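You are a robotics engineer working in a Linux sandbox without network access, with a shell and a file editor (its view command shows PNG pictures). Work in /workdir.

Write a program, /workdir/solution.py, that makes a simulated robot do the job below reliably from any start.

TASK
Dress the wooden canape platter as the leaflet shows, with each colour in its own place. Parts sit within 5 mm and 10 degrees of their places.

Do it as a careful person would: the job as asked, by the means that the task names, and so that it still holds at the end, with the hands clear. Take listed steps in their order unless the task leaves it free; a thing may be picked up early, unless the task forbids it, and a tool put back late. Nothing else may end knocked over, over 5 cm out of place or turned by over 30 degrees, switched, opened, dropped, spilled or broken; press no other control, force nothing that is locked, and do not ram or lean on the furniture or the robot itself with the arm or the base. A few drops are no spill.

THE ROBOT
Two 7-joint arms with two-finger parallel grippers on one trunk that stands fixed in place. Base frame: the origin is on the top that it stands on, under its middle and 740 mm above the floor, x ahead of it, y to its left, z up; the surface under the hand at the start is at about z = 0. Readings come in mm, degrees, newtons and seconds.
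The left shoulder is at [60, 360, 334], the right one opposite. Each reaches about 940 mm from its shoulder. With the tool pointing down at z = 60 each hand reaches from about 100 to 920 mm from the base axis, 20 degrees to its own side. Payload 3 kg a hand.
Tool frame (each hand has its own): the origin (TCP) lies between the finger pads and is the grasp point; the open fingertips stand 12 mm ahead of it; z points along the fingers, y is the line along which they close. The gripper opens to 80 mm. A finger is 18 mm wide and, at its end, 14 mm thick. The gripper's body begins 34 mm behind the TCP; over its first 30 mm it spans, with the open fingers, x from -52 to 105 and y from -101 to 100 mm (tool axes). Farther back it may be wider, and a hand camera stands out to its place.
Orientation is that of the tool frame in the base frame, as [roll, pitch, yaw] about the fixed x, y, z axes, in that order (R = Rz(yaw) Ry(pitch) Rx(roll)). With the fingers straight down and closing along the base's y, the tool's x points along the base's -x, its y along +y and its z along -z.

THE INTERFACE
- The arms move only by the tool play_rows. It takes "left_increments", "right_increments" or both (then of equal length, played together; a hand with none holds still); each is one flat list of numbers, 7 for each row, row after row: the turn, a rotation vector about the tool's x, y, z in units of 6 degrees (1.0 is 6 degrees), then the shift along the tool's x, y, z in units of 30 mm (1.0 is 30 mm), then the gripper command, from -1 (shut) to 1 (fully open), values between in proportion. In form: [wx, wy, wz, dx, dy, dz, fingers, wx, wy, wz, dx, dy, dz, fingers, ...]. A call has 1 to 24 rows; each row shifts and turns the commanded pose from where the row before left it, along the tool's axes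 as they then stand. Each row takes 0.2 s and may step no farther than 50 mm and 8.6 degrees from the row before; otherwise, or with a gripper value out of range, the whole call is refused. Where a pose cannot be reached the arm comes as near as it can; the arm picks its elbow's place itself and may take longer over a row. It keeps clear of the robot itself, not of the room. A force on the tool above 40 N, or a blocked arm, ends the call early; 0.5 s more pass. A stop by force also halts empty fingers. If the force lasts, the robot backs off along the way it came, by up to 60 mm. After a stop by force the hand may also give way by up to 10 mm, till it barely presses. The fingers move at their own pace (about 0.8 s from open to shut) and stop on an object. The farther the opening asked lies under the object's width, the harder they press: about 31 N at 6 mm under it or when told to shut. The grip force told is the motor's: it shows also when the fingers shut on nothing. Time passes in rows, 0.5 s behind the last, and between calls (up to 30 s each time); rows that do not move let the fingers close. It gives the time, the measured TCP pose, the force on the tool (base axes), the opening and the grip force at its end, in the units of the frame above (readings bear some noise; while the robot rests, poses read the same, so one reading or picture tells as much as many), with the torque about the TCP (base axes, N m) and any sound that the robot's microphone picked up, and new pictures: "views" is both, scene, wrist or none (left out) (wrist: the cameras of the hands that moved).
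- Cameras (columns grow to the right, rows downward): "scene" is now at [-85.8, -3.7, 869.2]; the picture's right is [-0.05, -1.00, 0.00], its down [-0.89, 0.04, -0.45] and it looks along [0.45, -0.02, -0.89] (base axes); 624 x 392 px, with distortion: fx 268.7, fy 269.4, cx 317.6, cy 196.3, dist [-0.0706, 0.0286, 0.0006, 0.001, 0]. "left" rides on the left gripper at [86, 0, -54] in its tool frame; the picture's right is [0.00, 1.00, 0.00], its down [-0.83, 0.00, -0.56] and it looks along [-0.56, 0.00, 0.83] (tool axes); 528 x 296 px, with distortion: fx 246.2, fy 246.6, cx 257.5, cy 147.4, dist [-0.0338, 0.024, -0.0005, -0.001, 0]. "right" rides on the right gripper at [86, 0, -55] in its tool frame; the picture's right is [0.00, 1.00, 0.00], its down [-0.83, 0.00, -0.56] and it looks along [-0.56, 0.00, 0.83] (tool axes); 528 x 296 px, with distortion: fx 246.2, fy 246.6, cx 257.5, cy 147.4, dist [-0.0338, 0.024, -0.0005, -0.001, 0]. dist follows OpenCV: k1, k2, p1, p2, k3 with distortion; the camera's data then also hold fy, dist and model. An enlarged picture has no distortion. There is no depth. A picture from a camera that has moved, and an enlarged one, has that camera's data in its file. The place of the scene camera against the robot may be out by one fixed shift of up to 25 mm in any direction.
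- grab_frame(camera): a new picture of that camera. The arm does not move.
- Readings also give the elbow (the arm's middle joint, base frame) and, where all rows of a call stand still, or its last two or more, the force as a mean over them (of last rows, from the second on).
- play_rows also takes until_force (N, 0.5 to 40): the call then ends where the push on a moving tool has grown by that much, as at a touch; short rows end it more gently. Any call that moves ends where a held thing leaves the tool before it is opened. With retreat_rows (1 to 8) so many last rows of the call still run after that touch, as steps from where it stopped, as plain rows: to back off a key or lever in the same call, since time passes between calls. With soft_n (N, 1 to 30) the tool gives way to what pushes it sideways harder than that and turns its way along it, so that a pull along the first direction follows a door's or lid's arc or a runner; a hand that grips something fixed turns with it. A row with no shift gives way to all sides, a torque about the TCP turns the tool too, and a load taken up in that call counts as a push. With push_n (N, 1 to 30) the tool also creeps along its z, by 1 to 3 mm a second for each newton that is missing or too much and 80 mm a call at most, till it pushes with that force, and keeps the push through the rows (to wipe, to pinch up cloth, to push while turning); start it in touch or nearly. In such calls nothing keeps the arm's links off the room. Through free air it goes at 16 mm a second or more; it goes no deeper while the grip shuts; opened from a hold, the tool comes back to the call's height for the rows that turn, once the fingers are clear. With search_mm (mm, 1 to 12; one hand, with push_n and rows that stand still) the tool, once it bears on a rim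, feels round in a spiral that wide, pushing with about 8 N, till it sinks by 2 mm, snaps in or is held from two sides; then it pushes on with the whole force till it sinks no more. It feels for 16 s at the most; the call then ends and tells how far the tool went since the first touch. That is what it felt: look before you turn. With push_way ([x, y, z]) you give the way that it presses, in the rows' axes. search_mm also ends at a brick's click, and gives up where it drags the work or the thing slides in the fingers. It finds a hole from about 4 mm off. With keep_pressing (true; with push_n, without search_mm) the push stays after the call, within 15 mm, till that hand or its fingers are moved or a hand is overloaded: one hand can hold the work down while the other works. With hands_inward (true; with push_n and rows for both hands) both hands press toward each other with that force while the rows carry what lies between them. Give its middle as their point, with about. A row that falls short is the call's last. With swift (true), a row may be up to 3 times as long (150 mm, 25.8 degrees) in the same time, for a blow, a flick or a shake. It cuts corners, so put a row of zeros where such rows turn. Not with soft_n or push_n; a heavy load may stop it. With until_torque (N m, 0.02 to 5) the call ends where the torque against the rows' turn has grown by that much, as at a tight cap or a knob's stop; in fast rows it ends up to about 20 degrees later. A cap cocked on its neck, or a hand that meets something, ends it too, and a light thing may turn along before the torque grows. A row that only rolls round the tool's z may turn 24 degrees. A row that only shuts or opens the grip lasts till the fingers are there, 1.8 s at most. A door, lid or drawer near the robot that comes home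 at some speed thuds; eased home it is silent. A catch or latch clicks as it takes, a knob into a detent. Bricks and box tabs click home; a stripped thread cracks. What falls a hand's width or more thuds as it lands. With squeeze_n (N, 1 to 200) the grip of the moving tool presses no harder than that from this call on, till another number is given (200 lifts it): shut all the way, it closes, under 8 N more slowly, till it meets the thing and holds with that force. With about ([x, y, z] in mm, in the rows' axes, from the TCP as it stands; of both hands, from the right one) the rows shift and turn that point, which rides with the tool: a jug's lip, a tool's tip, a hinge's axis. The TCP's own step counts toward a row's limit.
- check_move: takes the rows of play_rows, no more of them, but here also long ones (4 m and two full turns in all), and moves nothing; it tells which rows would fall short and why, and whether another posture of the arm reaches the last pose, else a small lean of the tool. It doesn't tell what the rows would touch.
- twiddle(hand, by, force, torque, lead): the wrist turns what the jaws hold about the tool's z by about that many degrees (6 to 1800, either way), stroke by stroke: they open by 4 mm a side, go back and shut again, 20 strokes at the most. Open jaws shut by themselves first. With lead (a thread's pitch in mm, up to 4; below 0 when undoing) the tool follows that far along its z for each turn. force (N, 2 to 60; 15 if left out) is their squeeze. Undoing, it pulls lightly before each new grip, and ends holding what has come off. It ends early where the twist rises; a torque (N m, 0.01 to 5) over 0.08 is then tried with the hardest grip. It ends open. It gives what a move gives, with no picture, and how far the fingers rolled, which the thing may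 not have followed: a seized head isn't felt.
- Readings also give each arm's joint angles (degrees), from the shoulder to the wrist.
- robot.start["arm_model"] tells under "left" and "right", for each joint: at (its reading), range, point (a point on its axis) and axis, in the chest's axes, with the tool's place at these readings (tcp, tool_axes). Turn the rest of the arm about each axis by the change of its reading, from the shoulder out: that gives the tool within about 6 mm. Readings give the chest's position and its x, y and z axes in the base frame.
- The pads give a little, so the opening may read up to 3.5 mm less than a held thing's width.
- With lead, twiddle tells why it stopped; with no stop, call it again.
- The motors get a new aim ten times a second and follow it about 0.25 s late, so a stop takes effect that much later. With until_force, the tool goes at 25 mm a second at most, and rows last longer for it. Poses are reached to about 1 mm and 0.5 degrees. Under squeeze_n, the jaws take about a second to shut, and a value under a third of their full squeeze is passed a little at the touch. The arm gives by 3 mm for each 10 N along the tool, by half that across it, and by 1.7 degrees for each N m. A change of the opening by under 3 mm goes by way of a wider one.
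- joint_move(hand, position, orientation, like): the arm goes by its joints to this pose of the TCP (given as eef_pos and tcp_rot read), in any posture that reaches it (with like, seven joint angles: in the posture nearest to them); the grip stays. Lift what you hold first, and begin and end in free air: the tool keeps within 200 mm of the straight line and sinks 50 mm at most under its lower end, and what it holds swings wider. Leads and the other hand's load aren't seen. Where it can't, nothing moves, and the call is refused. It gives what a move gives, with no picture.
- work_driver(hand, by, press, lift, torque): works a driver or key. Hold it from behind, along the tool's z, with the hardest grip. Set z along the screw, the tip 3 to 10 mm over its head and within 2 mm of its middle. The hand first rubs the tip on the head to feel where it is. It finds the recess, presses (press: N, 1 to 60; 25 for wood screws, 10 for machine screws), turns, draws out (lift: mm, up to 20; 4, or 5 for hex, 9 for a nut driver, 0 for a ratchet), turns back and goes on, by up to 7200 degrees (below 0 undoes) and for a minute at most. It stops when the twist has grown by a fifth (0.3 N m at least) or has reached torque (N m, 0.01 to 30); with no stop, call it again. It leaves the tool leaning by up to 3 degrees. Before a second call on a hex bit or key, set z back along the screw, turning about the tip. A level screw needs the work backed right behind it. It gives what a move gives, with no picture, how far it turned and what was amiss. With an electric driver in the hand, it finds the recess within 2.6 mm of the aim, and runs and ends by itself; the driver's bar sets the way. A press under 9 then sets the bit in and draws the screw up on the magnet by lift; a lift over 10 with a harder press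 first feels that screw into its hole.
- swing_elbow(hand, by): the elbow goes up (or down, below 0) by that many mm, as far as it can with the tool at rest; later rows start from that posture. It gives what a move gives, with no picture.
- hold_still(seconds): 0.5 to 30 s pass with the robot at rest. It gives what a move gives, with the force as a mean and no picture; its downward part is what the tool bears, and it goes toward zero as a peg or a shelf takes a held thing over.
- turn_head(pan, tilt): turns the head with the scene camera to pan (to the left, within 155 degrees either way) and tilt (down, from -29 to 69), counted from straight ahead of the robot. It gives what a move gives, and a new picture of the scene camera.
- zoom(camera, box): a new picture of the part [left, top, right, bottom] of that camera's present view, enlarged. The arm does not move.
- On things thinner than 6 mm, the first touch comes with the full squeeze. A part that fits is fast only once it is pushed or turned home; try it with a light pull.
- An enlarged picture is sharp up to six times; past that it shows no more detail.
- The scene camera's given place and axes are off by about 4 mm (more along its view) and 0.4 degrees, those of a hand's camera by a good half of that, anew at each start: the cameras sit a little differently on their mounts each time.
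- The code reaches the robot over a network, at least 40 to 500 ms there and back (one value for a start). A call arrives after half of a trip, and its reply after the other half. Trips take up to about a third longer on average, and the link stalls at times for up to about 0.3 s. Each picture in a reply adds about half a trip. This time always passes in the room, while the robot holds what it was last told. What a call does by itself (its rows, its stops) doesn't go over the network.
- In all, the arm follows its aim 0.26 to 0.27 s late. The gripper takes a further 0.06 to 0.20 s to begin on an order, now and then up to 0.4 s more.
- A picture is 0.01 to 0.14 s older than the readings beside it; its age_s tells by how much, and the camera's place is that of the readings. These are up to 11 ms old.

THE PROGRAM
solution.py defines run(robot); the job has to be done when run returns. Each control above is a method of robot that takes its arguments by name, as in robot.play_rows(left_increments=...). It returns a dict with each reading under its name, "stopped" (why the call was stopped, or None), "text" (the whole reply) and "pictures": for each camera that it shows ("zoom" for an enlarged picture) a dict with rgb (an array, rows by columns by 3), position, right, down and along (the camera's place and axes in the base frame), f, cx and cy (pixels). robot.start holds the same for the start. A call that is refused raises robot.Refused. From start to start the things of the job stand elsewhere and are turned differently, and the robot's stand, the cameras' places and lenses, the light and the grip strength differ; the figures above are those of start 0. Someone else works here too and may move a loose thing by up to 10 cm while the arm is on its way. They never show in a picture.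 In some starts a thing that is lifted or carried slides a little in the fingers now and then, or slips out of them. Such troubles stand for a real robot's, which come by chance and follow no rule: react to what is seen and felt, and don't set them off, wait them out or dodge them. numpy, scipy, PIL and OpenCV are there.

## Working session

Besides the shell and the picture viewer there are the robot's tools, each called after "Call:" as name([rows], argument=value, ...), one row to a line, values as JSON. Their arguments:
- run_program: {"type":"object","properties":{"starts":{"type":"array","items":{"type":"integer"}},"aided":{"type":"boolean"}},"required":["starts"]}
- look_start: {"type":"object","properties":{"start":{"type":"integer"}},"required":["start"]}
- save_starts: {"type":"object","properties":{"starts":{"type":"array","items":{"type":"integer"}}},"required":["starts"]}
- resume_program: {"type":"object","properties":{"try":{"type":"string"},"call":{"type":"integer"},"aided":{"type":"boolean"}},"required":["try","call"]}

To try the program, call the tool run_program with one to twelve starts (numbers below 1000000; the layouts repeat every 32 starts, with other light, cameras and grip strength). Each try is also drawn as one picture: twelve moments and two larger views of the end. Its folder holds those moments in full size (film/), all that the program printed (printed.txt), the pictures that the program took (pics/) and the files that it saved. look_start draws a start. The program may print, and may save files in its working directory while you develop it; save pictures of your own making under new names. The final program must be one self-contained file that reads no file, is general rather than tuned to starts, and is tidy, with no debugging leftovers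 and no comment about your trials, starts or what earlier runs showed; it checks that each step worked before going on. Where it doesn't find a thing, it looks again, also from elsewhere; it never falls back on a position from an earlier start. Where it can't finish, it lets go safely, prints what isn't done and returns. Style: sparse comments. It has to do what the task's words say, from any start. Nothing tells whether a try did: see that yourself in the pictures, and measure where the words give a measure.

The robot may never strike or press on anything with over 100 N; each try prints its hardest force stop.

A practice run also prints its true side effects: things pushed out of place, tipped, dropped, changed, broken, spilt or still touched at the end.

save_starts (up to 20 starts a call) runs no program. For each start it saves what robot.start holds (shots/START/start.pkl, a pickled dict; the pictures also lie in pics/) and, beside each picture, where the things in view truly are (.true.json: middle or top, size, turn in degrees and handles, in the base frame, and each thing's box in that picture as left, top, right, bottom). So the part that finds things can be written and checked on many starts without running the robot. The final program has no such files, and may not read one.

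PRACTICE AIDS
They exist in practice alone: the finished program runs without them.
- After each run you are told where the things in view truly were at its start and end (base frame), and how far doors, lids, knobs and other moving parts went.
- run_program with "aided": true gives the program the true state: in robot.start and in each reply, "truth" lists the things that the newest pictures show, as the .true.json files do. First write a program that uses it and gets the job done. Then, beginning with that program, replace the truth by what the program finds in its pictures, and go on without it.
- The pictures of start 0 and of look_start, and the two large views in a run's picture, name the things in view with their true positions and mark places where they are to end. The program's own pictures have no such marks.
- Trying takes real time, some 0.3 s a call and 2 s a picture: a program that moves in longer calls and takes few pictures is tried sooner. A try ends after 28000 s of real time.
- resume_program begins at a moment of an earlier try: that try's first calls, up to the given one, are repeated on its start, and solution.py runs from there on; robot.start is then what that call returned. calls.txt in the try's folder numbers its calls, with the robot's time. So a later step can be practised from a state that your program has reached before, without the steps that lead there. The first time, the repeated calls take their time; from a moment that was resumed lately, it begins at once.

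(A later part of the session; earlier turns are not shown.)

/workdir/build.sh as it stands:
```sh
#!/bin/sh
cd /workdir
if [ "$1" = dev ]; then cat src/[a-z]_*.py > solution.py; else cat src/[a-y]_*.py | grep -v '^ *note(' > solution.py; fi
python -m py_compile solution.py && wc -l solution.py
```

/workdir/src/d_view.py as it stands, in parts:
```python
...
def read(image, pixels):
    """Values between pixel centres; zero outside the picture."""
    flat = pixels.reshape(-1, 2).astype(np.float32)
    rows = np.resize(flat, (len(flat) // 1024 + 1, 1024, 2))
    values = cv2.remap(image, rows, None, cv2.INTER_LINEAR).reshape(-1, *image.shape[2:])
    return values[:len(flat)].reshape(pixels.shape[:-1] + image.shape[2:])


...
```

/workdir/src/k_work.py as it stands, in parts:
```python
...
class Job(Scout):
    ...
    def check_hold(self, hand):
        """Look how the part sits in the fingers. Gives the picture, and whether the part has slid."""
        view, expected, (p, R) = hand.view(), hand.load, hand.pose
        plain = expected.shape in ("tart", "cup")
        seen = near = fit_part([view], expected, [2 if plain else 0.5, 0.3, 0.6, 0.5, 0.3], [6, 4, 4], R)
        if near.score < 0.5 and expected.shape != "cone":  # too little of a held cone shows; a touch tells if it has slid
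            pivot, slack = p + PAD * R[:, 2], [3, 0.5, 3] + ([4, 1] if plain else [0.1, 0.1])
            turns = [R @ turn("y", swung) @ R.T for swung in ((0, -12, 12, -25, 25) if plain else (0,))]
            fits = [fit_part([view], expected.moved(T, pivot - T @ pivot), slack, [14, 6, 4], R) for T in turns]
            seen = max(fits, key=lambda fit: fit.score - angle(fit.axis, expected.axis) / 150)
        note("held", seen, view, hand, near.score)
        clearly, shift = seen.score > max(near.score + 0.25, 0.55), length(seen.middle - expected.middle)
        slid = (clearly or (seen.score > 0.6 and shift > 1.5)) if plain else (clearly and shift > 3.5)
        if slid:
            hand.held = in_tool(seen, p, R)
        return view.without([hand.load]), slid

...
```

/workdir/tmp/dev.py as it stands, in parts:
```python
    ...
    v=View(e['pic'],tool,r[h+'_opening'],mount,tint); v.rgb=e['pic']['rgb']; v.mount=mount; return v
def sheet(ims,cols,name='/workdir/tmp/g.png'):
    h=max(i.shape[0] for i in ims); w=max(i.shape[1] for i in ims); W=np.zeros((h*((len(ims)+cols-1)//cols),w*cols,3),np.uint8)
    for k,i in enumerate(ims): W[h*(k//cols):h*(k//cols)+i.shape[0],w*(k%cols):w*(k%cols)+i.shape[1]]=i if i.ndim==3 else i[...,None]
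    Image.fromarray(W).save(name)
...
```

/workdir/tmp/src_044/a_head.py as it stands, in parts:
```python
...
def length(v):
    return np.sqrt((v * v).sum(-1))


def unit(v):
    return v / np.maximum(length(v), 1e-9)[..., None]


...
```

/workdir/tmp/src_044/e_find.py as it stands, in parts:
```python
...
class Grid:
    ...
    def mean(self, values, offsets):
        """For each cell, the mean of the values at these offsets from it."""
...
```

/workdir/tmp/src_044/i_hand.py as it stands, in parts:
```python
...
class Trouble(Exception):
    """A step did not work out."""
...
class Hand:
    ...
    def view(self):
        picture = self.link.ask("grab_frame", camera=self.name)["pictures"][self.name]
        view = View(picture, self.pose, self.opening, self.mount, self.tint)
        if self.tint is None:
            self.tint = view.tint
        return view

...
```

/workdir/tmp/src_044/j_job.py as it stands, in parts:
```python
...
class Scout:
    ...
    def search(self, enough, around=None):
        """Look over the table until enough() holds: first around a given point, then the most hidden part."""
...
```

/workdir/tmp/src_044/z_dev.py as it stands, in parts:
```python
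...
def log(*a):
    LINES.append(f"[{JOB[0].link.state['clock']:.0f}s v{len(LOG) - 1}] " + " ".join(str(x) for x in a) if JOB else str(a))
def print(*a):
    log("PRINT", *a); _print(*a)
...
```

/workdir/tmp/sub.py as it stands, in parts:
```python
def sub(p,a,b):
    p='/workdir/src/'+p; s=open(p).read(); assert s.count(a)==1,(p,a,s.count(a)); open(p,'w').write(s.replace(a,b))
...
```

```bash
cd /workdir; cat > tmp/t61.py <<'E'
import re,glob,sys,numpy as np
rows=[]
for f in sorted(glob.glob('runs/0[2-9][0-9]_*/log.txt')):
    if int(f.split('/')[1][:3])<int(sys.argv[1]): continue
    L=open(f).read().split('\n')
    for i,l in enumerate(L):
        m=re.search(r'v(\d+)\] held (\w+) (\w+) .*?tilt ([\d.]+) .*score ([\d.]+).*shift\(tool\) \[(.*?)\].*s0 ([\d.]+)',l)
        if not m or m[2] not in sys.argv[2:]: continue
        sh=np.array(m[6].split(),float); ac=sh[0]*.55+sh[2]*.83
        nxt=next((k for k in L[i+1:i+9] if 'placed' in k or 'PRINT' in k),'')
        o=re.search(r'off \[(.*?)\]',nxt)
        rows.append(ac)
        if abs(ac)>1.0: print(f.split('/')[1],m[1],m[2][:5],'sc',m[5],'s0',m[7],sh,round(ac,1), '->', o[1] if o else nxt[-40:])
print(len(rows),np.mean(rows),np.std(rows))
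E
python tmp/t61.py 28 tomato mozzarella; python tmp/t61.py 28 beetroot cucumber;  python tmp/t61.py 28 salmon avocado
```

```text
028_start128 55 mozza sc 0.27 s0 0.27 [-0.6 -0.2  1.7] 1.1 -> -0.3 -1.3  0. 
028_start156 45 mozza sc 0.69 s0 0.30 [2.4 0.1 0.1] 1.4 ->  1.7 -1.4  0. 
033_start327 45 mozza sc 0.35 s0 0.23 [-4.1  0.1  4.8] 1.7 ->  0.4 -0.1  0. 
033_start336 50 tomat sc 1.00 s0 1.00 [ 0.9 -0.   1.3] 1.6 -> -1.1 -0.3  0. 
044_start657 56 tomat sc 0.69 s0 0.19 [-6.3  0.2  6.4] 1.8 -> -1.3 -0.1 -0. 
046_start662 49 mozza sc 0.34 s0 0.26 [ 2.3  0.  -0.2] 1.1 -> -1.  -0.5  0. 
046_start662 57 mozza sc 0.15 s0 0.08 [-2.9  0.2  4.4] 2.1 -> -0.4  0.8  0. 
046_start666 63 tomat sc 0.20 s0 0.12 [-2.4 -0.2  2.9] 1.1 -> -1.3 -0.7  0. 
046_start672 60 mozza sc 0.47 s0 0.20 [-4.5  0.1  6.2] 2.7 -> -0.4  5.6  0.1
046_start678 52 mozza sc 0.17 s0 0.12 [-4.7 -0.2  6. ] 2.4 ->  0.4 -0.3  0. 
206 0.1987087378640777 0.4857804176739675
028_start132 26 beetr sc 1.00 s0 1.00 [-0.6 -0.3 -1. ] -1.2 -> -1.   0.7 -0. 
028_start152 37 beetr sc 1.00 s0 1.00 [-1.2 -0.1 -1. ] -1.5 -> 1.6 0.9 0. 
033_start321 45 cucum sc 0.95 s0 0.95 [-0.3 -0.  -1.1] -1.1 -> -1.3  0.   0. 
044_start648 36 beetr sc 1.00 s0 1.00 [-1.  -0.2 -1. ] -1.4 -> -0.   0.9  0. 
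046_start664 40 beetr sc 0.95 s0 0.95 [-1.4  0.  -0.7] -1.4 ->  0.9 -0.7  0. 
197 -0.35061928934010156 0.3937279359490549
028_start150 94 salmo sc 0.91 s0 0.91 [0.1 0.2 1.3] 1.1 ->  0.2 -1.2 -0. 
044_start645 87 salmo sc 0.65 s0 0.65 [1. 0. 1.] 1.4 -> NT the salmon does not go into its place
044_start648 75 avoca sc 0.78 s0 0.78 [-0.7 -0.1 -1. ] -1.2 -> -0.2  3.4 -0. 
044_start651 90 salmo sc 0.62 s0 0.62 [-1.   1.  -0.7] -1.1 ->  1.  -0.5 -0.1
046_start662 69 salmo sc 0.90 s0 0.90 [0.7 0.1 1. ] 1.2 ->  0.8 -1.3  0. 
046_start662 85 salmo sc 0.31 s0 0.31 [0.7 0.1 0.8] 1.0 -> -0.4 -0.2  0. 
046_start663 80 avoca sc 0.42 s0 0.42 [ 0.8 -0.1  0.9] 1.2 -> -0.4  0.5 -0. 
185 0.04046486486486487 0.4226283782033804
```

```bash
cd /workdir; cp -r src tmp/src_046; cat > tmp/e1.py <<'E'
import sys; sys.path.insert(0,'/workdir/tmp')
from sub import *
sub('k_work', '''        clearly, shift = seen.score > max(near.score + 0.25, 0.55), length(seen.middle - expected.middle)
        slid = (clearly or (seen.score > 0.6 and shift > 1.5)) if plain else (clearly and shift > 3.5)
''','''        clearly, shift = seen.score > max(near.score + 0.25, 0.55), seen.middle - expected.middle
        if clearly and not plain and length(np.cross(shift, unit(expected.middle - view.position))) > 1.5:
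            raise Trouble(f"the {expected.kind} has slid in the fingers")
        slid = plain and (clearly or (seen.score > 0.6 and length(shift) > 1.5))
''')
E
cat tmp/sub.py; python tmp/e1.py; ./build.sh dev
```

```text
def sub(p,a,b):
    p='/workdir/src/'+p; s=open(p).read(); assert s.count(a)==1,(p,a,s.count(a)); open(p,'w').write(s.replace(a,b))
def between(p,a,b,new):
    p='/workdir/src/'+p; s=open(p).read(); i=s.index(a); j=s.index(b,i) if b else len(s); open(p,'w').write(s[:i]+new+s[j:])
1978 solution.py
Traceback (most recent call last):
  File "/workdir/tmp/e1.py", line 3, in <module>
    sub('k_work', '''        clearly, shift = seen.score > max(near.score + 0.25, 0.55), length(seen.middle - expected.middle)
    ~~~^^^^^^^^^^^^^^^^^^^^^^^^^^^^^^^^^^^^^^^^^^^^^^^^^^^^^^^^^^^^^^^^^^^^^^^^^^^^^^^^^^^^^^^^^^^^^^^^^^^^^^^^^^^^^^^^^^^^^^^
            slid = (clearly or (seen.score > 0.6 and shift > 1.5)) if plain else (clearly and shift > 3.5)
            ^^^^^^^^^^^^^^^^^^^^^^^^^^^^^^^^^^^^^^^^^^^^^^^^^^^^^^^^^^^^^^^^^^^^^^^^^^^^^^^^^^^^^^^^^^^^^^
    ...<3 lines>...
            slid = plain and (clearly or (seen.score > 0.6 and length(shift) > 1.5))
            ^^^^^^^^^^^^^^^^^^^^^^^^^^^^^^^^^^^^^^^^^^^^^^^^^^^^^^^^^^^^^^^^^^^^^^^^
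    ''')
    ^^^^
  File "/workdir/tmp/sub.py", line 2, in sub
    p='/workdir/src/'+p; s=open(p).read(); assert s.count(a)==1,(p,a,s.count(a)); open(p,'w').write(s.replace(a,b))
                           ~~~~^^^
FileNotFoundError: [Errno 2] No such file or directory: '/workdir/src/k_work'
```

```bash
cd /workdir; sed -i "s/'k_work'/'k_work.py'/" tmp/e1.py; python tmp/e1.py; ./build.sh dev
```

```text
1980 solution.py
```

Call:
run_program(starts=[705,707,709,711,713,714,718,719,720,722,734,735])

```text
start 705: the program ran to its end; ended at 1068 s after 513 calls; force stops 0; side effects: none; picture: runs/047_start705/film.png
truly, at the start (base frame, mm): canape platter middle [390.0, 0.0, 24.0], turned -90.0 degrees; tart shell middle [255.0, 93.0, 8.0], turned 141.0 degrees; beetroot cup middle [221.0, -60.0, 11.0], turned 83.0 degrees; mozzarella pearl middle [118.0, -205.0, 11.0], turned 178.0 degrees; salmon cone middle [528.0, 75.0, 11.0], turned -168.0 degrees; tart shell middle [349.0, 304.0, 12.0], turned -56.0 degrees; cucumber cup middle [373.0, -385.0, 11.0], turned -6.0 degrees; cherry tomato middle [287.0, -115.0, 11.0], turned 42.0 degrees; avocado cone middle [526.0, 370.0, 11.0], turned -24.0 degrees; tart shell middle [98.0, 198.0, 8.0], turned 86.0 degrees; beetroot cup middle [192.0, -182.0, 11.0], turned -173.0 degrees; mozzarella pearl middle [488.0, -372.0, 11.0], turned -154.0 degrees; avocado cone middle [511.0, -27.0, 11.0], turned -27.0 degrees; tart shell middle [335.0, 393.0, 8.0], turned 34.0 degrees; cucumber cup middle [376.0, -232.0, 15.0], turned -173.0 degrees; cherry tomato middle [658.0, -226.0, 11.0], turned 72.0 degrees
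truly, at the end (base frame, mm): canape platter middle [390.0, 0.0, 24.0], turned -90.0 degrees; tart shell middle [360.0, 108.0, 23.0], turned 153.0 degrees; beetroot cup middle [359.0, 108.0, 30.0], turned 61.0 degrees; mozzarella pearl middle [359.0, 109.0, 47.0], turned 117.0 degrees; salmon cone middle [434.0, 109.0, 67.0], turned 167.0 degrees; tart shell middle [359.0, -36.0, 23.0], turned -77.0 degrees; cucumber cup middle [361.0, -107.0, 30.0], turned -94.0 degrees; cherry tomato middle [358.0, 36.0, 47.0], turned 62.0 degrees; avocado cone middle [434.0, -36.0, 67.0], turned 104.0 degrees; tart shell middle [361.0, 35.0, 23.0], turned 98.0 degrees; beetroot cup middle [360.0, -36.0, 30.0], turned -139.0 degrees; mozzarella pearl middle [361.0, -36.0, 47.0], turned -84.0 degrees; avocado cone middle [434.0, 37.0, 67.0], turned 134.0 degrees; tart shell middle [361.0, -107.0, 23.0], turned 164.0 degrees; cucumber cup middle [359.0, 36.0, 30.0], turned -175.0 degrees; cherry tomato middle [360.0, -108.0, 47.0], turned 163.0 degrees
the tart was not caught
The platter is dressed.

start 707: the program ran to its end; ended at 1229 s after 567 calls; force stops 0; side effects: none; picture: runs/047_start707/film.png
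truly, at the start (base frame, mm): canape platter middle [390.0, 50.0, 24.0], turned -90.0 degrees; tart shell middle [414.0, 452.0, 8.0], turned -90.0 degrees; beetroot cup middle [165.0, 11.0, 11.0], turned 123.0 degrees; mozzarella pearl middle [212.0, -67.0, 11.0], turned 106.0 degrees; salmon cone middle [612.0, 326.0, 11.0], turned 10.0 degrees; tart shell middle [121.0, 118.0, 8.0], turned 1.0 degrees; cucumber cup middle [454.0, -364.0, 11.0], turned 100.0 degrees; cherry tomato middle [222.0, -337.0, 11.0], turned 7.0 degrees; avocado cone middle [277.0, 158.0, 11.0], turned -116.0 degrees; tart shell middle [357.0, 363.0, 12.0], turned 124.0 degrees; beetroot cup middle [285.0, 58.0, 11.0], turned 103.0 degrees; mozzarella pearl middle [385.0, -363.0, 11.0], turned -76.0 degrees; avocado cone middle [507.0, 414.0, 11.0], turned 56.0 degrees; tart shell middle [212.0, 81.0, 8.0], turned 79.0 degrees; cucumber cup middle [280.0, -90.0, 11.0], turned 23.0 degrees; cherry tomato middle [228.0, 20.0, 11.0], turned 36.0 degrees
truly, at the end (base frame, mm): canape platter middle [390.0, 50.0, 24.0], turned -90.0 degrees; tart shell middle [359.0, -58.0, 23.0], turned -163.0 degrees; beetroot cup middle [360.0, 14.0, 30.0], turned 144.0 degrees; mozzarella pearl middle [360.0, 13.0, 47.0], turned 83.0 degrees; salmon cone middle [433.0, 158.0, 67.0], turned -151.0 degrees; tart shell middle [360.0, 84.0, 23.0], turned -39.0 degrees; cucumber cup middle [360.0, -58.0, 30.0], turned -11.0 degrees; cherry tomato middle [360.0, -59.0, 47.0], turned 16.0 degrees; avocado cone middle [434.0, 86.0, 67.0], turned -178.0 degrees; tart shell middle [359.0, 14.0, 23.0], turned 133.0 degrees; beetroot cup middle [360.0, 157.0, 30.0], turned 103.0 degrees; mozzarella pearl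 middle [361.0, 157.0, 47.0], turned -33.0 degrees; avocado cone middle [433.0, 14.0, 67.0], turned -144.0 degrees; tart shell middle [360.0, 157.0, 23.0], turned 89.0 degrees; cucumber cup middle [360.0, 85.0, 30.0], turned 47.0 degrees; cherry tomato middle [359.0, 85.0, 47.0], turned 64.0 degrees
The platter is dressed.

start 709: the program ran to its end; ended at 924 s after 466 calls; force stops 0; side effects: tp knob0 tipped; tp knob0 was pushed out of place; picture: runs/047_start709/film.png
truly, at the start (base frame, mm): canape platter middle [390.0, 0.0, 24.0], turned -90.0 degrees; tart shell middle [420.0, 404.0, 8.0], turned -97.0 degrees; beetroot cup middle [476.0, -292.0, 15.0], turned 133.0 degrees; mozzarella pearl middle [501.0, -21.0, 11.0], turned 80.0 degrees; salmon cone middle [506.0, 352.0, 11.0], turned -177.0 degrees; tart shell middle [153.0, 143.0, 8.0], turned -110.0 degrees; cucumber cup middle [194.0, -265.0, 11.0], turned 165.0 degrees; cherry tomato middle [172.0, -16.0, 11.0], turned -32.0 degrees; avocado cone middle [623.0, 268.0, 11.0], turned 147.0 degrees; tart shell middle [118.0, 252.0, 8.0], turned -96.0 degrees; beetroot cup middle [379.0, -420.0, 11.0], turned 134.0 degrees; mozzarella pearl middle [528.0, -66.0, 11.0], turned -18.0 degrees; avocado cone middle [537.0, 150.0, 11.0], turned -61.0 degrees; tart shell middle [271.0, 12.0, 8.0], turned 153.0 degrees; cucumber cup middle [525.0, 49.0, 11.0], turned 59.0 degrees; cherry tomato middle [249.0, -134.0, 11.0], turned 10.0 degrees
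truly, at the end (base frame, mm): canape platter middle [390.0, 0.0, 24.0], turned -90.0 degrees; tart shell middle [360.0, -36.0, 23.0], turned -178.0 degrees; beetroot cup middle [361.0, 108.0, 30.0], turned 127.0 degrees; mozzarella pearl middle [362.0, 107.0, 47.0], turned 71.0 degrees; salmon cone middle [435.0, 108.0, 67.0], turned -26.0 degrees; tart shell middle [360.0, 36.0, 23.0], turned -157.0 degrees; cucumber cup middle [360.0, -108.0, 30.0], turned 156.0 degrees; cherry tomato middle [359.0, 37.0, 47.0], turned -15.0 degrees; avocado cone middle [434.0, 35.0, 67.0], turned -114.0 degrees; tart shell middle [360.0, -108.0, 23.0], turned -62.0 degrees; beetroot cup middle [360.0, -36.0, 30.0], turned 167.0 degrees; mozzarella pearl middle [361.0, -36.0, 47.0], turned -30.0 degrees; avocado cone middle [435.0, -36.0, 67.0], turned -142.0 degrees; tart shell middle [359.0, 108.0, 23.0], turned 163.0 degrees; cucumber cup middle [360.0, 37.0, 30.0], turned 49.0 degrees; cherry tomato middle [360.0, -107.0, 47.0], turned 27.0 degrees
the tart has gone from its place
the fingers do not get down to the tart
The platter is dressed.

start 711: the program ran to its end; ended at 836 s after 420 calls; force stops 0; side effects: none; picture: runs/047_start711/film.png
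truly, at the start (base frame, mm): canape platter middle [368.0, -78.0, 24.0], turned 150.0 degrees; tart shell middle [493.0, 318.0, 8.0], turned 145.0 degrees; beetroot cup middle [450.0, -256.0, 15.0], turned -11.0 degrees; mozzarella pearl middle [382.0, -470.0, 11.0], turned -20.0 degrees; salmon cone middle [387.0, 105.0, 11.0], turned -67.0 degrees; tart shell middle [321.0, 178.0, 12.0], turned 105.0 degrees; cucumber cup middle [495.0, -439.0, 11.0], turned -119.0 degrees; avocado cone middle [590.0, 276.0, 11.0], turned -158.0 degrees; tart shell middle [235.0, 306.0, 12.0], turned -45.0 degrees; beetroot cup middle [619.0, -289.0, 11.0], turned -145.0 degrees; mozzarella pearl middle [404.0, -416.0, 11.0], turned 126.0 degrees; avocado cone middle [468.0, 113.0, 11.0], turned -52.0 degrees; tart shell middle [321.0, 292.0, 12.0], turned 145.0 degrees; cucumber cup middle [143.0, -232.0, 11.0], turned 134.0 degrees; cherry tomato middle [480.0, -340.0, 15.0], turned 90.0 degrees; salmon cone middle [463.0, 168.0, 49.0], turned 90.0 degrees
truly, at the end (base frame, mm): canape platter middle [368.0, -78.0, 24.0], turned 150.0 degrees; tart shell middle [292.0, 3.0, 23.0], turned 38.0 degrees; beetroot cup middle [476.0, -106.0, 30.0], turned -2.0 degrees; mozzarella pearl middle [353.0, -33.0, 47.0], turned 39.0 degrees; salmon cone middle [438.0, -170.0, 67.0], turned -125.0 degrees; tart shell middle [475.0, -108.0, 23.0], turned 73.0 degrees; cucumber cup middle [290.0, 3.0, 30.0], turned -50.0 degrees; cherry tomato middle [291.0, 4.0, 47.0], turned 70.0 degrees; avocado cone middle [315.0, -97.0, 67.0], turned -25.0 degrees; tart shell middle [352.0, -33.0, 23.0], turned -25.0 degrees; beetroot cup middle [352.0, -34.0, 30.0], turned -84.0 degrees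; mozzarella pearl middle [476.0, -107.0, 47.0], turned 164.0 degrees; avocado cone middle [377.0, -134.0, 67.0], turned -15.0 degrees; tart shell middle [414.0, -70.0, 23.0], turned 111.0 degrees; cucumber cup middle [414.0, -71.0, 30.0], turned 123.0 degrees; cherry tomato middle [415.0, -70.0, 47.0], turned 124.0 degrees
The platter is dressed.

start 713: the program ran to its end; ended at 1224 s after 533 calls; force stops 0; side effects: none; picture: runs/047_start713/film.png
truly, at the start (base frame, mm): canape platter middle [399.0, -101.0, 24.0], turned -88.0 degrees; tart shell middle [361.0, 222.0, 12.0], turned -20.0 degrees; beetroot cup middle [270.0, -508.0, 11.0], turned -91.0 degrees; mozzarella pearl middle [203.0, -53.0, 11.0], turned -171.0 degrees; salmon cone middle [278.0, -38.0, 11.0], turned 170.0 degrees; tart shell middle [277.0, 133.0, 12.0], turned 107.0 degrees; cucumber cup middle [527.0, -206.0, 11.0], turned -10.0 degrees; cherry tomato middle [193.0, -158.0, 11.0], turned -178.0 degrees; avocado cone middle [538.0, 54.0, 11.0], turned 177.0 degrees; tart shell middle [133.0, 213.0, 8.0], turned -69.0 degrees; beetroot cup middle [543.0, -477.0, 11.0], turned 73.0 degrees; mozzarella pearl middle [632.0, -422.0, 11.0], turned -45.0 degrees; avocado cone middle [601.0, 268.0, 11.0], turned 165.0 degrees; tart shell middle [357.0, 133.0, 12.0], turned 141.0 degrees; cucumber cup middle [375.0, -339.0, 15.0], turned 175.0 degrees; cherry tomato middle [643.0, -356.0, 11.0], turned 147.0 degrees
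truly, at the end (base frame, mm): canape platter middle [399.0, -101.0, 24.0], turned -88.0 degrees; tart shell middle [369.0, -138.0, 23.0], turned -19.0 degrees; beetroot cup middle [371.0, -138.0, 30.0], turned -22.0 degrees; mozzarella pearl middle [365.0, 6.0, 47.0], turned -179.0 degrees; salmon cone middle [438.0, 9.0, 67.0], turned -133.0 degrees; tart shell middle [367.0, -65.0, 23.0], turned 124.0 degrees; cucumber cup middle [367.0, -65.0, 30.0], turned 43.0 degrees; cherry tomato middle [368.0, -64.0, 47.0], turned -155.0 degrees; avocado cone middle [442.0, -135.0, 67.0], turned 20.0 degrees; tart shell middle [374.0, -209.0, 23.0], turned 21.0 degrees; beetroot cup middle [366.0, 5.0, 30.0], turned 147.0 degrees; mozzarella pearl middle [372.0, -137.0, 47.0], turned 10.0 degrees; avocado cone middle [441.0, -63.0, 67.0], turned 163.0 degrees; tart shell middle [365.0, 6.0, 23.0], turned 124.0 degrees; cucumber cup middle [373.0, -210.0, 30.0], turned -145.0 degrees; cherry tomato middle [373.0, -210.0, 47.0], turned -132.0 degrees
the beetroot slipped out of the fingers
the avocado slipped out of the fingers
the avocado slipped out of the fingers
The platter is dressed.

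start 714: the program ran to its end; ended at 991 s after 453 calls; force stops 0; side effects: none; picture: runs/047_start714/film.png
truly, at the start (base frame, mm): canape platter middle [386.0, 7.0, 24.0], turned -90.0 degrees; tart shell middle [247.0, 95.0, 8.0], turned -123.0 degrees; beetroot cup middle [283.0, -307.0, 15.0], turned 41.0 degrees; mozzarella pearl middle [372.0, -431.0, 11.0], turned -28.0 degrees; salmon cone middle [648.0, 280.0, 11.0], turned 134.0 degrees; tart shell middle [149.0, 215.0, 8.0], turned 29.0 degrees; cucumber cup middle [253.0, -104.0, 11.0], turned -98.0 degrees; cherry tomato middle [185.0, -202.0, 11.0], turned 15.0 degrees; avocado cone middle [550.0, 382.0, 11.0], turned 163.0 degrees; tart shell middle [437.0, 373.0, 8.0], turned -2.0 degrees; beetroot cup middle [239.0, 4.0, 11.0], turned -158.0 degrees; mozzarella pearl middle [368.0, -374.0, 11.0], turned 23.0 degrees; avocado cone middle [547.0, 180.0, 11.0], turned -46.0 degrees; tart shell middle [515.0, 67.0, 8.0], turned -98.0 degrees; cucumber cup middle [335.0, -203.0, 15.0], turned 40.0 degrees; cherry tomato middle [458.0, -415.0, 11.0], turned 82.0 degrees
truly, at the end (base frame, mm): canape platter middle [386.0, 7.0, 24.0], turned -90.0 degrees; tart shell middle [357.0, 115.0, 23.0], turned -113.0 degrees; beetroot cup middle [355.0, -29.0, 30.0], turned 73.0 degrees; mozzarella pearl middle [356.0, -29.0, 47.0], turned 3.0 degrees; salmon cone middle [429.0, -101.0, 67.0], turned -166.0 degrees; tart shell middle [357.0, -29.0, 23.0], turned 91.0 degrees; cucumber cup middle [355.0, 41.0, 30.0], turned -69.0 degrees; cherry tomato middle [355.0, 42.0, 47.0], turned 19.0 degrees; avocado cone middle [431.0, 43.0, 67.0], turned -159.0 degrees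; tart shell middle [356.0, -101.0, 23.0], turned -85.0 degrees; beetroot cup middle [356.0, 114.0, 30.0], turned -138.0 degrees; mozzarella pearl middle [356.0, 114.0, 47.0], turned 45.0 degrees; avocado cone middle [430.0, -29.0, 67.0], turned -83.0 degrees; tart shell middle [356.0, 43.0, 23.0], turned -101.0 degrees; cucumber cup middle [356.0, -101.0, 30.0], turned 41.0 degrees; cherry tomato middle [356.0, -102.0, 47.0], turned 143.0 degrees
The platter is dressed.

start 718: the program ran to its end; ended at 1385 s after 562 calls; force stops 0; side effects: none; picture: runs/047_start718/film.png
truly, at the start (base frame, mm): canape platter middle [290.0, -600.0, 24.0], turned -90.0 degrees; tart shell middle [279.0, -294.0, 12.0], turned -88.0 degrees; beetroot cup middle [36.0, -895.0, 11.0], turned -2.0 degrees; mozzarella pearl middle [146.0, -634.0, 11.0], turned -93.0 degrees; salmon cone middle [101.0, -186.0, 11.0], turned -33.0 degrees; tart shell middle [137.0, -491.0, 8.0], turned -167.0 degrees; cucumber cup middle [394.0, -509.0, 11.0], turned 2.0 degrees; cherry tomato middle [41.0, -740.0, 11.0], turned 118.0 degrees; avocado cone middle [405.0, -453.0, 11.0], turned 85.0 degrees; tart shell middle [425.0, -236.0, 8.0], turned -149.0 degrees; beetroot cup middle [175.0, -683.0, 11.0], turned 127.0 degrees; mozzarella pearl middle [290.0, -986.0, 11.0], turned 120.0 degrees; avocado cone middle [419.0, -578.0, 11.0], turned 49.0 degrees; tart shell middle [198.0, -405.0, 12.0], turned 85.0 degrees; cucumber cup middle [430.0, -743.0, 11.0], turned -7.0 degrees; cherry tomato middle [-8.0, -677.0, 11.0], turned 65.0 degrees
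truly, at the end (base frame, mm): canape platter middle [290.0, -600.0, 24.0], turned -90.0 degrees; tart shell middle [260.0, -564.0, 23.0], turned -136.0 degrees; beetroot cup middle [259.0, -492.0, 30.0], turned -11.0 degrees; mozzarella pearl middle [260.0, -491.0, 47.0], turned -33.0 degrees; salmon cone middle [335.0, -492.0, 67.0], turned -22.0 degrees; tart shell middle [260.0, -493.0, 23.0], turned 123.0 degrees; cucumber cup middle [260.0, -564.0, 30.0], turned -50.0 degrees; cherry tomato middle [261.0, -564.0, 47.0], turned 158.0 degrees; avocado cone middle [335.0, -636.0, 67.0], turned -155.0 degrees; tart shell middle [261.0, -636.0, 23.0], turned 111.0 degrees; beetroot cup middle [260.0, -636.0, 30.0], turned 133.0 degrees; mozzarella pearl middle [261.0, -636.0, 47.0], turned 125.0 degrees; avocado cone middle [335.0, -564.0, 67.0], turned -163.0 degrees; tart shell middle [261.0, -707.0, 23.0], turned 159.0 degrees; cucumber cup middle [261.0, -708.0, 30.0], turned -21.0 degrees; cherry tomato middle [260.0, -708.0, 47.0], turned 112.0 degrees
the beetroot was not caught
The platter is dressed.

start 719: the program ran to its end; ended at 829 s after 432 calls; force stops 0; side effects: none; picture: runs/047_start719/film.png
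truly, at the start (base frame, mm): canape platter middle [390.0, 0.0, 24.0], turned -90.0 degrees; tart shell middle [231.0, 135.0, 8.0], turned 73.0 degrees; beetroot cup middle [587.0, -354.0, 11.0], turned -107.0 degrees; mozzarella pearl middle [326.0, -415.0, 11.0], turned -140.0 degrees; salmon cone middle [514.0, 157.0, 11.0], turned -111.0 degrees; tart shell middle [198.0, -44.0, 8.0], turned -165.0 degrees; cucumber cup middle [282.0, 61.0, 11.0], turned 126.0 degrees; cherry tomato middle [614.0, -261.0, 11.0], turned 60.0 degrees; avocado cone middle [505.0, 63.0, 11.0], turned 148.0 degrees; tart shell middle [231.0, 245.0, 12.0], turned -87.0 degrees; beetroot cup middle [358.0, -289.0, 15.0], turned -46.0 degrees; mozzarella pearl middle [532.0, -78.0, 11.0], turned -105.0 degrees; avocado cone middle [681.0, 300.0, 11.0], turned -170.0 degrees; tart shell middle [607.0, 300.0, 8.0], turned 158.0 degrees; cucumber cup middle [172.0, -209.0, 11.0], turned -20.0 degrees; cherry tomato middle [531.0, -23.0, 11.0], turned -89.0 degrees
truly, at the end (base frame, mm): canape platter middle [390.0, 0.0, 24.0], turned -90.0 degrees; tart shell middle [360.0, 107.0, 23.0], turned 57.0 degrees; beetroot cup middle [360.0, -37.0, 30.0], turned -43.0 degrees; mozzarella pearl middle [360.0, -37.0, 47.0], turned 138.0 degrees; salmon cone middle [434.0, 108.0, 67.0], turned 65.0 degrees; tart shell middle [360.0, 35.0, 23.0], turned 174.0 degrees; cucumber cup middle [360.0, 35.0, 30.0], turned 128.0 degrees; cherry tomato middle [359.0, -107.0, 47.0], turned 130.0 degrees; avocado cone middle [434.0, 35.0, 67.0], turned -95.0 degrees; tart shell middle [360.0, -36.0, 23.0], turned -115.0 degrees; beetroot cup middle [361.0, 108.0, 30.0], turned -13.0 degrees;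 mozzarella pearl middle [361.0, 108.0, 47.0], turned -121.0 degrees; avocado cone middle [434.0, -36.0, 67.0], turned -107.0 degrees; tart shell middle [360.0, -109.0, 23.0], turned 120.0 degrees; cucumber cup middle [359.0, -108.0, 30.0], turned -10.0 degrees; cherry tomato middle [361.0, 35.0, 47.0], turned -90.0 degrees
The platter is dressed.

start 720: the program ran to its end; ended at 1618 s after 587 calls; force stops 0; side effects: none; picture: runs/047_start720/film.png
truly, at the start (base frame, mm): canape platter middle [390.0, -100.0, 24.0], turned -90.0 degrees; tart shell middle [105.0, -3.0, 8.0], turned -117.0 degrees; beetroot cup middle [338.0, -386.0, 15.0], turned 112.0 degrees; mozzarella pearl middle [268.0, -101.0, 11.0], turned -37.0 degrees; salmon cone middle [656.0, 121.0, 11.0], turned 173.0 degrees; tart shell middle [420.0, 298.0, 8.0], turned 174.0 degrees; cucumber cup middle [512.0, -67.0, 11.0], turned -66.0 degrees; cherry tomato middle [283.0, -194.0, 11.0], turned 33.0 degrees; avocado cone middle [553.0, 248.0, 11.0], turned 92.0 degrees; tart shell middle [285.0, 232.0, 12.0], turned 23.0 degrees; beetroot cup middle [399.0, -462.0, 11.0], turned 115.0 degrees; mozzarella pearl middle [516.0, -129.0, 11.0], turned -151.0 degrees; avocado cone middle [438.0, 221.0, 16.0], turned 114.0 degrees; tart shell middle [244.0, -34.0, 8.0], turned -75.0 degrees; cucumber cup middle [189.0, -211.0, 11.0], turned -22.0 degrees; cherry tomato middle [506.0, -220.0, 11.0], turned 176.0 degrees
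truly, at the end (base frame, mm): canape platter middle [390.0, -100.0, 24.0], turned -90.0 degrees; tart shell middle [360.0, -64.0, 23.0], turned -39.0 degrees; beetroot cup middle [359.0, 7.0, 30.0], turned 161.0 degrees; mozzarella pearl middle [359.0, 8.0, 47.0], turned -26.0 degrees; salmon cone middle [434.0, -207.0, 67.0], turned 119.0 degrees; tart shell middle [360.0, -209.0, 23.0], turned 153.0 degrees; cucumber cup middle [360.0, -64.0, 30.0], turned -59.0 degrees; cherry tomato middle [359.0, -65.0, 47.0], turned 51.0 degrees; avocado cone middle [434.0, -136.0, 67.0], turned -120.0 degrees; tart shell middle [360.0, -137.0, 23.0], turned -8.0 degrees; beetroot cup middle [360.0, -136.0, 30.0], turned 166.0 degrees; mozzarella pearl middle [360.0, -137.0, 47.0], turned -152.0 degrees; avocado cone middle [434.0, -64.0, 67.0], turned -65.0 degrees; tart shell middle [359.0, 7.0, 23.0], turned -60.0 degrees; cucumber cup middle [360.0, -208.0, 30.0], turned -7.0 degrees; cherry tomato middle [360.0, -208.0, 47.0], turned 165.0 degrees
no hand can take up the salmon
the salmon slipped out of the fingers
no hand can take up the salmon
the salmon slipped out of the fingers
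no hand can take up the salmon
no hand can take up the salmon
no hand can take up the salmon
no hand can take up the salmon
no hand can take up the salmon
no hand can take up the salmon
no hand can take up the salmon
no hand can take up the salmon
no hand can take up the salmon
no hand can take up the salmon
no hand can take up the salmon
no hand can take up the salmon
no hand can take up the salmon
no hand can take up the salmon
no hand can take up the salmon
no hand can take up the salmon
no hand can take up the salmon
no hand can take up the salmon
no hand can take up the salmon
no hand can take up the salmon
no hand can take up the salmon
no hand can take up the salmon
no hand can take up the salmon
The platter is dressed.

start 722: the program ran to its end; ended at 1112 s after 535 calls; force stops 0; side effects: none; picture: runs/047_start722/film.png
truly, at the start (base frame, mm): canape platter middle [390.0, 0.0, 24.0], turned -103.0 degrees; tart shell middle [583.0, 354.0, 8.0], turned 174.0 degrees; beetroot cup middle [117.0, -160.0, 11.0], turned 80.0 degrees; mozzarella pearl middle [531.0, -373.0, 11.0], turned 62.0 degrees; salmon cone middle [685.0, 309.0, 11.0], turned -5.0 degrees; tart shell middle [82.0, 201.0, 8.0], turned -129.0 degrees; cucumber cup middle [257.0, -132.0, 11.0], turned 5.0 degrees; cherry tomato middle [97.0, -220.0, 11.0], turned -73.0 degrees; avocado cone middle [534.0, 105.0, 11.0], turned 0.0 degrees; tart shell middle [330.0, 341.0, 12.0], turned -44.0 degrees; beetroot cup middle [390.0, -237.0, 15.0], turned -94.0 degrees; mozzarella pearl middle [165.0, 56.0, 11.0], turned 135.0 degrees; avocado cone middle [467.0, 349.0, 11.0], turned 126.0 degrees; tart shell middle [188.0, 132.0, 8.0], turned 94.0 degrees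; cucumber cup middle [349.0, -379.0, 11.0], turned -6.0 degrees; cherry tomato middle [480.0, -290.0, 15.0], turned 90.0 degrees
truly, at the end (base frame, mm): canape platter middle [390.0, 0.0, 24.0], turned -103.0 degrees; tart shell middle [352.0, -29.0, 23.0], turned 92.0 degrees; beetroot cup middle [354.0, -29.0, 30.0], turned 101.0 degrees; mozzarella pearl middle [353.0, -29.0, 47.0], turned 141.0 degrees; salmon cone middle [457.0, 96.0, 67.0], turned -68.0 degrees; tart shell middle [370.0, 40.0, 23.0], turned -119.0 degrees; cucumber cup middle [370.0, 42.0, 30.0], turned 34.0 degrees; cherry tomato middle [338.0, -100.0, 47.0], turned -83.0 degrees; avocado cone middle [425.0, -46.0, 67.0], turned -124.0 degrees; tart shell middle [386.0, 111.0, 23.0], turned -20.0 degrees; beetroot cup middle [384.0, 111.0, 30.0], turned -81.0 degrees; mozzarella pearl middle [385.0, 111.0, 47.0], turned 144.0 degrees; avocado cone middle [441.0, 24.0, 67.0], turned -112.0 degrees; tart shell middle [338.0, -100.0, 23.0], turned 93.0 degrees; cucumber cup middle [337.0, -100.0, 30.0], turned 22.0 degrees; cherry tomato middle [371.0, 42.0, 47.0], turned 67.0 degrees
the tart was not caught
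the salmon has gone from its place
the avocado has gone from its place
The platter is dressed.

start 734: the program ran to its end; ended at 1237 s after 547 calls; force stops 0; side effects: none; picture: runs/047_start734/film.png
truly, at the start (base frame, mm): canape platter middle [390.0, 0.0, 24.0], turned -90.0 degrees; tart shell middle [193.0, -83.0, 8.0], turned -61.0 degrees; beetroot cup middle [275.0, -15.0, 11.0], turned -167.0 degrees; mozzarella pearl middle [286.0, -426.0, 11.0], turned -43.0 degrees; salmon cone middle [207.0, 97.0, 11.0], turned 154.0 degrees; tart shell middle [255.0, 409.0, 8.0], turned -91.0 degrees; cucumber cup middle [344.0, -300.0, 15.0], turned 51.0 degrees; cherry tomato middle [534.0, -138.0, 11.0], turned 10.0 degrees; avocado cone middle [650.0, 291.0, 11.0], turned -85.0 degrees; tart shell middle [567.0, 358.0, 8.0], turned 131.0 degrees; beetroot cup middle [281.0, -149.0, 11.0], turned 46.0 degrees; mozzarella pearl middle [165.0, -161.0, 11.0], turned -135.0 degrees; avocado cone middle [498.0, 86.0, 11.0], turned -167.0 degrees; tart shell middle [510.0, 0.0, 8.0], turned 51.0 degrees; cucumber cup middle [615.0, -253.0, 11.0], turned -75.0 degrees; cherry tomato middle [544.0, -79.0, 11.0], turned 94.0 degrees
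truly, at the end (base frame, mm): canape platter middle [390.0, 0.0, 24.0], turned -90.0 degrees; tart shell middle [359.0, 36.0, 23.0], turned -51.0 degrees; beetroot cup middle [359.0, 107.0, 30.0], turned -161.0 degrees; mozzarella pearl middle [359.0, -35.0, 47.0], turned -83.0 degrees; salmon cone middle [434.0, -108.0, 67.0], turned -114.0 degrees; tart shell middle [361.0, -108.0, 23.0], turned -83.0 degrees; cucumber cup middle [358.0, 36.0, 30.0], turned 101.0 degrees; cherry tomato middle [359.0, -107.0, 47.0], turned 10.0 degrees; avocado cone middle [434.0, -36.0, 67.0], turned -111.0 degrees; tart shell middle [361.0, -36.0, 23.0], turned 78.0 degrees; beetroot cup middle [359.0, -36.0, 30.0], turned 0.0 degrees; mozzarella pearl middle [360.0, 108.0, 47.0], turned -99.0 degrees; avocado cone middle [434.0, 37.0, 67.0], turned -36.0 degrees; tart shell middle [361.0, 108.0, 23.0], turned 54.0 degrees; cucumber cup middle [360.0, -107.0, 30.0], turned 16.0 degrees; cherry tomato middle [359.0, 37.0, 47.0], turned 96.0 degrees
the beetroot slipped out of the fingers
the avocado does not go into its place
The platter is dressed.

start 735: the program ran to its end; ended at 1179 s after 474 calls; force stops 0; side effects: none; picture: runs/047_start735/film.png
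truly, at the start (base frame, mm): canape platter middle [273.0, -158.0, 24.0], turned 0.0 degrees; tart shell middle [597.0, 265.0, 8.0], turned 177.0 degrees; beetroot cup middle [299.0, -28.0, 11.0], turned -148.0 degrees; mozzarella pearl middle [327.0, -526.0, 11.0], turned 131.0 degrees; salmon cone middle [413.0, -11.0, 11.0], turned 49.0 degrees; tart shell middle [531.0, -49.0, 8.0], turned 42.0 degrees; cucumber cup middle [380.0, -300.0, 15.0], turned -109.0 degrees; avocado cone middle [319.0, 206.0, 16.0], turned 128.0 degrees; tart shell middle [229.0, 281.0, 8.0], turned -29.0 degrees; beetroot cup middle [481.0, -194.0, 11.0], turned -86.0 degrees; mozzarella pearl middle [207.0, -319.0, 11.0], turned 135.0 degrees; avocado cone middle [675.0, 177.0, 11.0], turned 29.0 degrees; tart shell middle [255.0, 148.0, 12.0], turned 134.0 degrees; cucumber cup middle [551.0, -352.0, 11.0], turned 3.0 degrees; cherry tomato middle [481.0, -252.0, 11.0], turned -5.0 degrees; salmon cone middle [557.0, -184.0, 11.0], turned -180.0 degrees
truly, at the end (base frame, mm): canape platter middle [273.0, -158.0, 24.0], turned 0.0 degrees; tart shell middle [382.0, -186.0, 23.0], turned 113.0 degrees; beetroot cup middle [165.0, -189.0, 30.0], turned -57.0 degrees; mozzarella pearl middle [310.0, -187.0, 47.0], turned -178.0 degrees; salmon cone middle [164.0, -114.0, 67.0], turned -52.0 degrees; tart shell middle [237.0, -188.0, 23.0], turned -19.0 degrees; cucumber cup middle [237.0, -187.0, 30.0], turned -132.0 degrees; cherry tomato middle [237.0, -188.0, 47.0], turned 156.0 degrees; avocado cone middle [237.0, -114.0, 67.0], turned -58.0 degrees; tart shell middle [308.0, -189.0, 23.0], turned -8.0 degrees; beetroot cup middle [309.0, -187.0, 30.0], turned -87.0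 degrees; mozzarella pearl middle [164.0, -190.0, 47.0], turned 116.0 degrees; avocado cone middle [308.0, -114.0, 67.0], turned -34.0 degrees; tart shell middle [164.0, -189.0, 23.0], turned 155.0 degrees; cucumber cup middle [381.0, -185.0, 30.0], turned 24.0 degrees; cherry tomato middle [381.0, -185.0, 47.0], turned 23.0 degrees
the tart was not caught
The platter is dressed.
```

```bash
cd /workdir; grep -v "placed" runs/047_start709/log.txt | sed -n 1,62p | cut -c1-170
```

```text
[21s v3] platter [389.6   0.1 -90. ] 0.9 1.8746603904343406
[36s v6] calibrated right [390.2  -0.  -90. ] [12.2 -1.6  8.2] [79.8 89.5 85.7]
[50s v9] calibrated left [390.    0.  -90.1] [  2.  -12.3   3.1] [84.5 89.5 84.5]
[57s v11] platter [390.    0.  -90.1] []
[57s v11]   stock beetroot [ 379.2 -421.3   10.8] tilt 0.0 yaw 86.9 1.00 594
[57s v11]   stock beetroot [ 476.2 -293.2   14.3] tilt 0.0 yaw 92.6 1.00 520
[57s v11]   stock cucumber [525.6  49.4  11. ] tilt 0.0 yaw -124.0 1.00 446
[57s v11]   stock cucumber [ 193.3 -264.8   10.7] tilt 0.0 yaw 132.1 1.00 529
[57s v11]   stock mozzarella [501.4 -21.2  11.2] tilt 0.0 yaw 100.9 1.00 436
[57s v11]   stock mozzarella [528.9 -66.1  11.1] tilt 0.0 yaw -115.5 1.00 449
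[57s v11]   stock tomato [171.3 -15.6  11. ] tilt 0.0 yaw -164.1 1.00 465
[57s v11]   stock tomato [ 249.  -134.1   11. ] tilt 0.0 yaw -161.0 1.00 457
[57s v11]   stock avocado [537.4 151.6  11.8] tilt 80.6 yaw -147.0 0.94 473
[57s v11]   stock tart [151.9 143.8   7.5] tilt 0.0 yaw 26.2 0.94 498
[57s v11]   stock tart [271.2  13.1   7.8] tilt 0.0 yaw 57.4 0.93 434
[57s v11]   stock tart [419.1 404.4   7.7] tilt 0.0 yaw -20.7 1.00 480
[57s v11]   stock salmon [505.2 352.4  11.6] tilt 79.5 yaw 89.9 1.00 443
[57s v11]   stock avocado [622.9 268.4  11.3] tilt 78.5 yaw 53.8 0.98 438
[57s v11]   stock salmon [284.3 399.8  12.3] tilt 85.9 yaw 60.8 0.94 556
[57s v11]   stock tart [533.4 137.    8.4] tilt 0.0 yaw -68.6 0.56 497
[64s v12] plan tart left [271.   12.8   6.5] (np.float64(3.3), True, array([   0.,   -0., -100.]), 73)
[69s v13] hover tart left [272.3  11.9   6.4] tilt 0.0 yaw -152.6 score 0.94  
[78s v13] lowered [-0.   0.5  0.2] False
[81s v13] shut 47.7
[86s v14] held tart left [359.6 108.4  89.3] tilt 0.7 yaw 140.8 score 1.00  | shift(tool) [ 1.  -0.1 -1.1] prior tilt 0.1 yaw 115.6  open 47.7 s0 1.00
[95s v14] lowered [ 0.  -0.2  0.1] False
[105s v16] leaflet 0 [583.3   2.7   0.1] [ 0.1 -0.  -0. ] 0.7333333333333333
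[105s v16] PRINT the tart has gone from its place
[117s v17] plan tart right [152.8 143.    7. ] (np.float64(2.6), True, array([   0.,    0., -100.]), 73)
[122s v18] hover tart right [152.8 143.8   6.6] tilt 0.0 yaw -165.9 score 0.89  
[132s v18] lowered [-0.3  0.8  0. ] False
[134s v18] shut 48.1
[139s v19] held tart right [359.   36.4  88.7] tilt 0.3 yaw -160.4 score 0.88  | shift(tool) [ 1.  -0.2 -1. ] prior tilt 0.2 yaw 77.1  open 48.1 s0 0.88
[149s v19] lowered [0.5 0.9 1. ] False
[159s v21] plan tart right [117.7 252.3   7. ] (np.float64(22.6), False, array([-39.,  33., -86.]), 73)
[168s v21] REFUSED joint_move w [ 14.  50.  63. 112. -19.  49.  12.] [ 13.  69.  64. 118. -64.  29. -29.] [122. 249.  82.]
[175s v21] short play_rows right hand out of reach, approached as far as the arm can: row 4 (row 4: the arm would meet the robot's body; short by 5.0 mm and 4.0 degrees)
[175s v22] hover tart right [116.6 254.3   6.7] tilt 0.0 yaw 98.4 score 0.69  
[176s v22] short play_rows right hand out of reach, approached as far as the arm can: row 1 (row 1: the arm would meet the robot's body; short by 8.0 mm and 4.0 degrees)
[183s v22] short play_rows right hand out of reach, approached as far as the arm can: row 1 (row 1: the arm would meet the robot's body; short by 15.0 mm and 1.0 degrees)
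[189s v22] lowered [ 5.6 -3.2 41.9] False
[193s v22] short play_rows right hand out of reach, approached as far as the arm can: row 1 (row 1: the arm would meet the robot's body; short by 6.0 mm and 2.0 degrees)
[198s v22] short play_rows right hand out of reach, approached as far as the arm can: row 1 (row 1: the arm would meet the robot's body; short by 17.0 mm and 1.0 degrees)
[203s v22] lowered [ 5.4 -3.6 40.6] False
[204s v22] short play_rows right hand out of reach, approached as far as the arm can: row 1 (row 1: the arm would meet the robot's body; short by 12.0 mm and 1.0 degrees)
[204s v22] PRINT the fingers do not get down to the tart
[205s v22] short play_rows right hand out of reach, approached as far as the arm can: row 1 (row 1: the arm would meet the robot's body; short by 9.0 mm and 0.0 degrees)
[217s v23] plan tart left [419.7 404.1   6.5] (np.float64(3.4), True, array([   0.,    0., -100.]), 73)
[223s v24] hover tart left [420.8 405.2   5.9] tilt 0.0 yaw -83.5 score 0.89  
[232s v24] lowered [-0.  -0.1  0.6] False
[235s v24] shut 49.0
[240s v25] held tart left [358.7 -34.8  88.5] tilt 0.5 yaw 117.2 score 1.00  | shift(tool) [ 1.2  0.  -1.5] prior tilt 0.3 yaw 5.8  open 49.0 s0 1.00
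[242s v26] held tart left [359.5 -35.4  89.1] tilt 0.1 yaw 42.6 score 1.00  | shift(tool) [ 0.3 -0.1 -0.3] prior tilt 0.2 yaw -8.2  open 49.0 s0 1.00
[251s v26] lowered [-0.4 -0.5 -0.2] False
[262s v28] plan tart left [117.8 252.7   6.8] (np.float64(22.4), False, array([-41.,  72., -56.]), 73)
[270s v29] hover tart left [118.3 252.3   5.9] tilt 0.0 yaw 139.9 score 1.00  
[281s v29] lowered [ 0.2  1.3 -0.1] False
[283s v29] shut 48.9
[286s v29] aside [224.2  46.5  19. ]
[298s v29] lowered [ 0.4 -0.8  6.8] True
[306s v30] plan tart left [232.3  45.4   6.9] (np.float64(3.6), True, array([   0.,   -0., -100.]), 73)
[311s v31] hover tart left [232.6  44.1   6.6] tilt 0.0 yaw 16.7 score 0.94  
```

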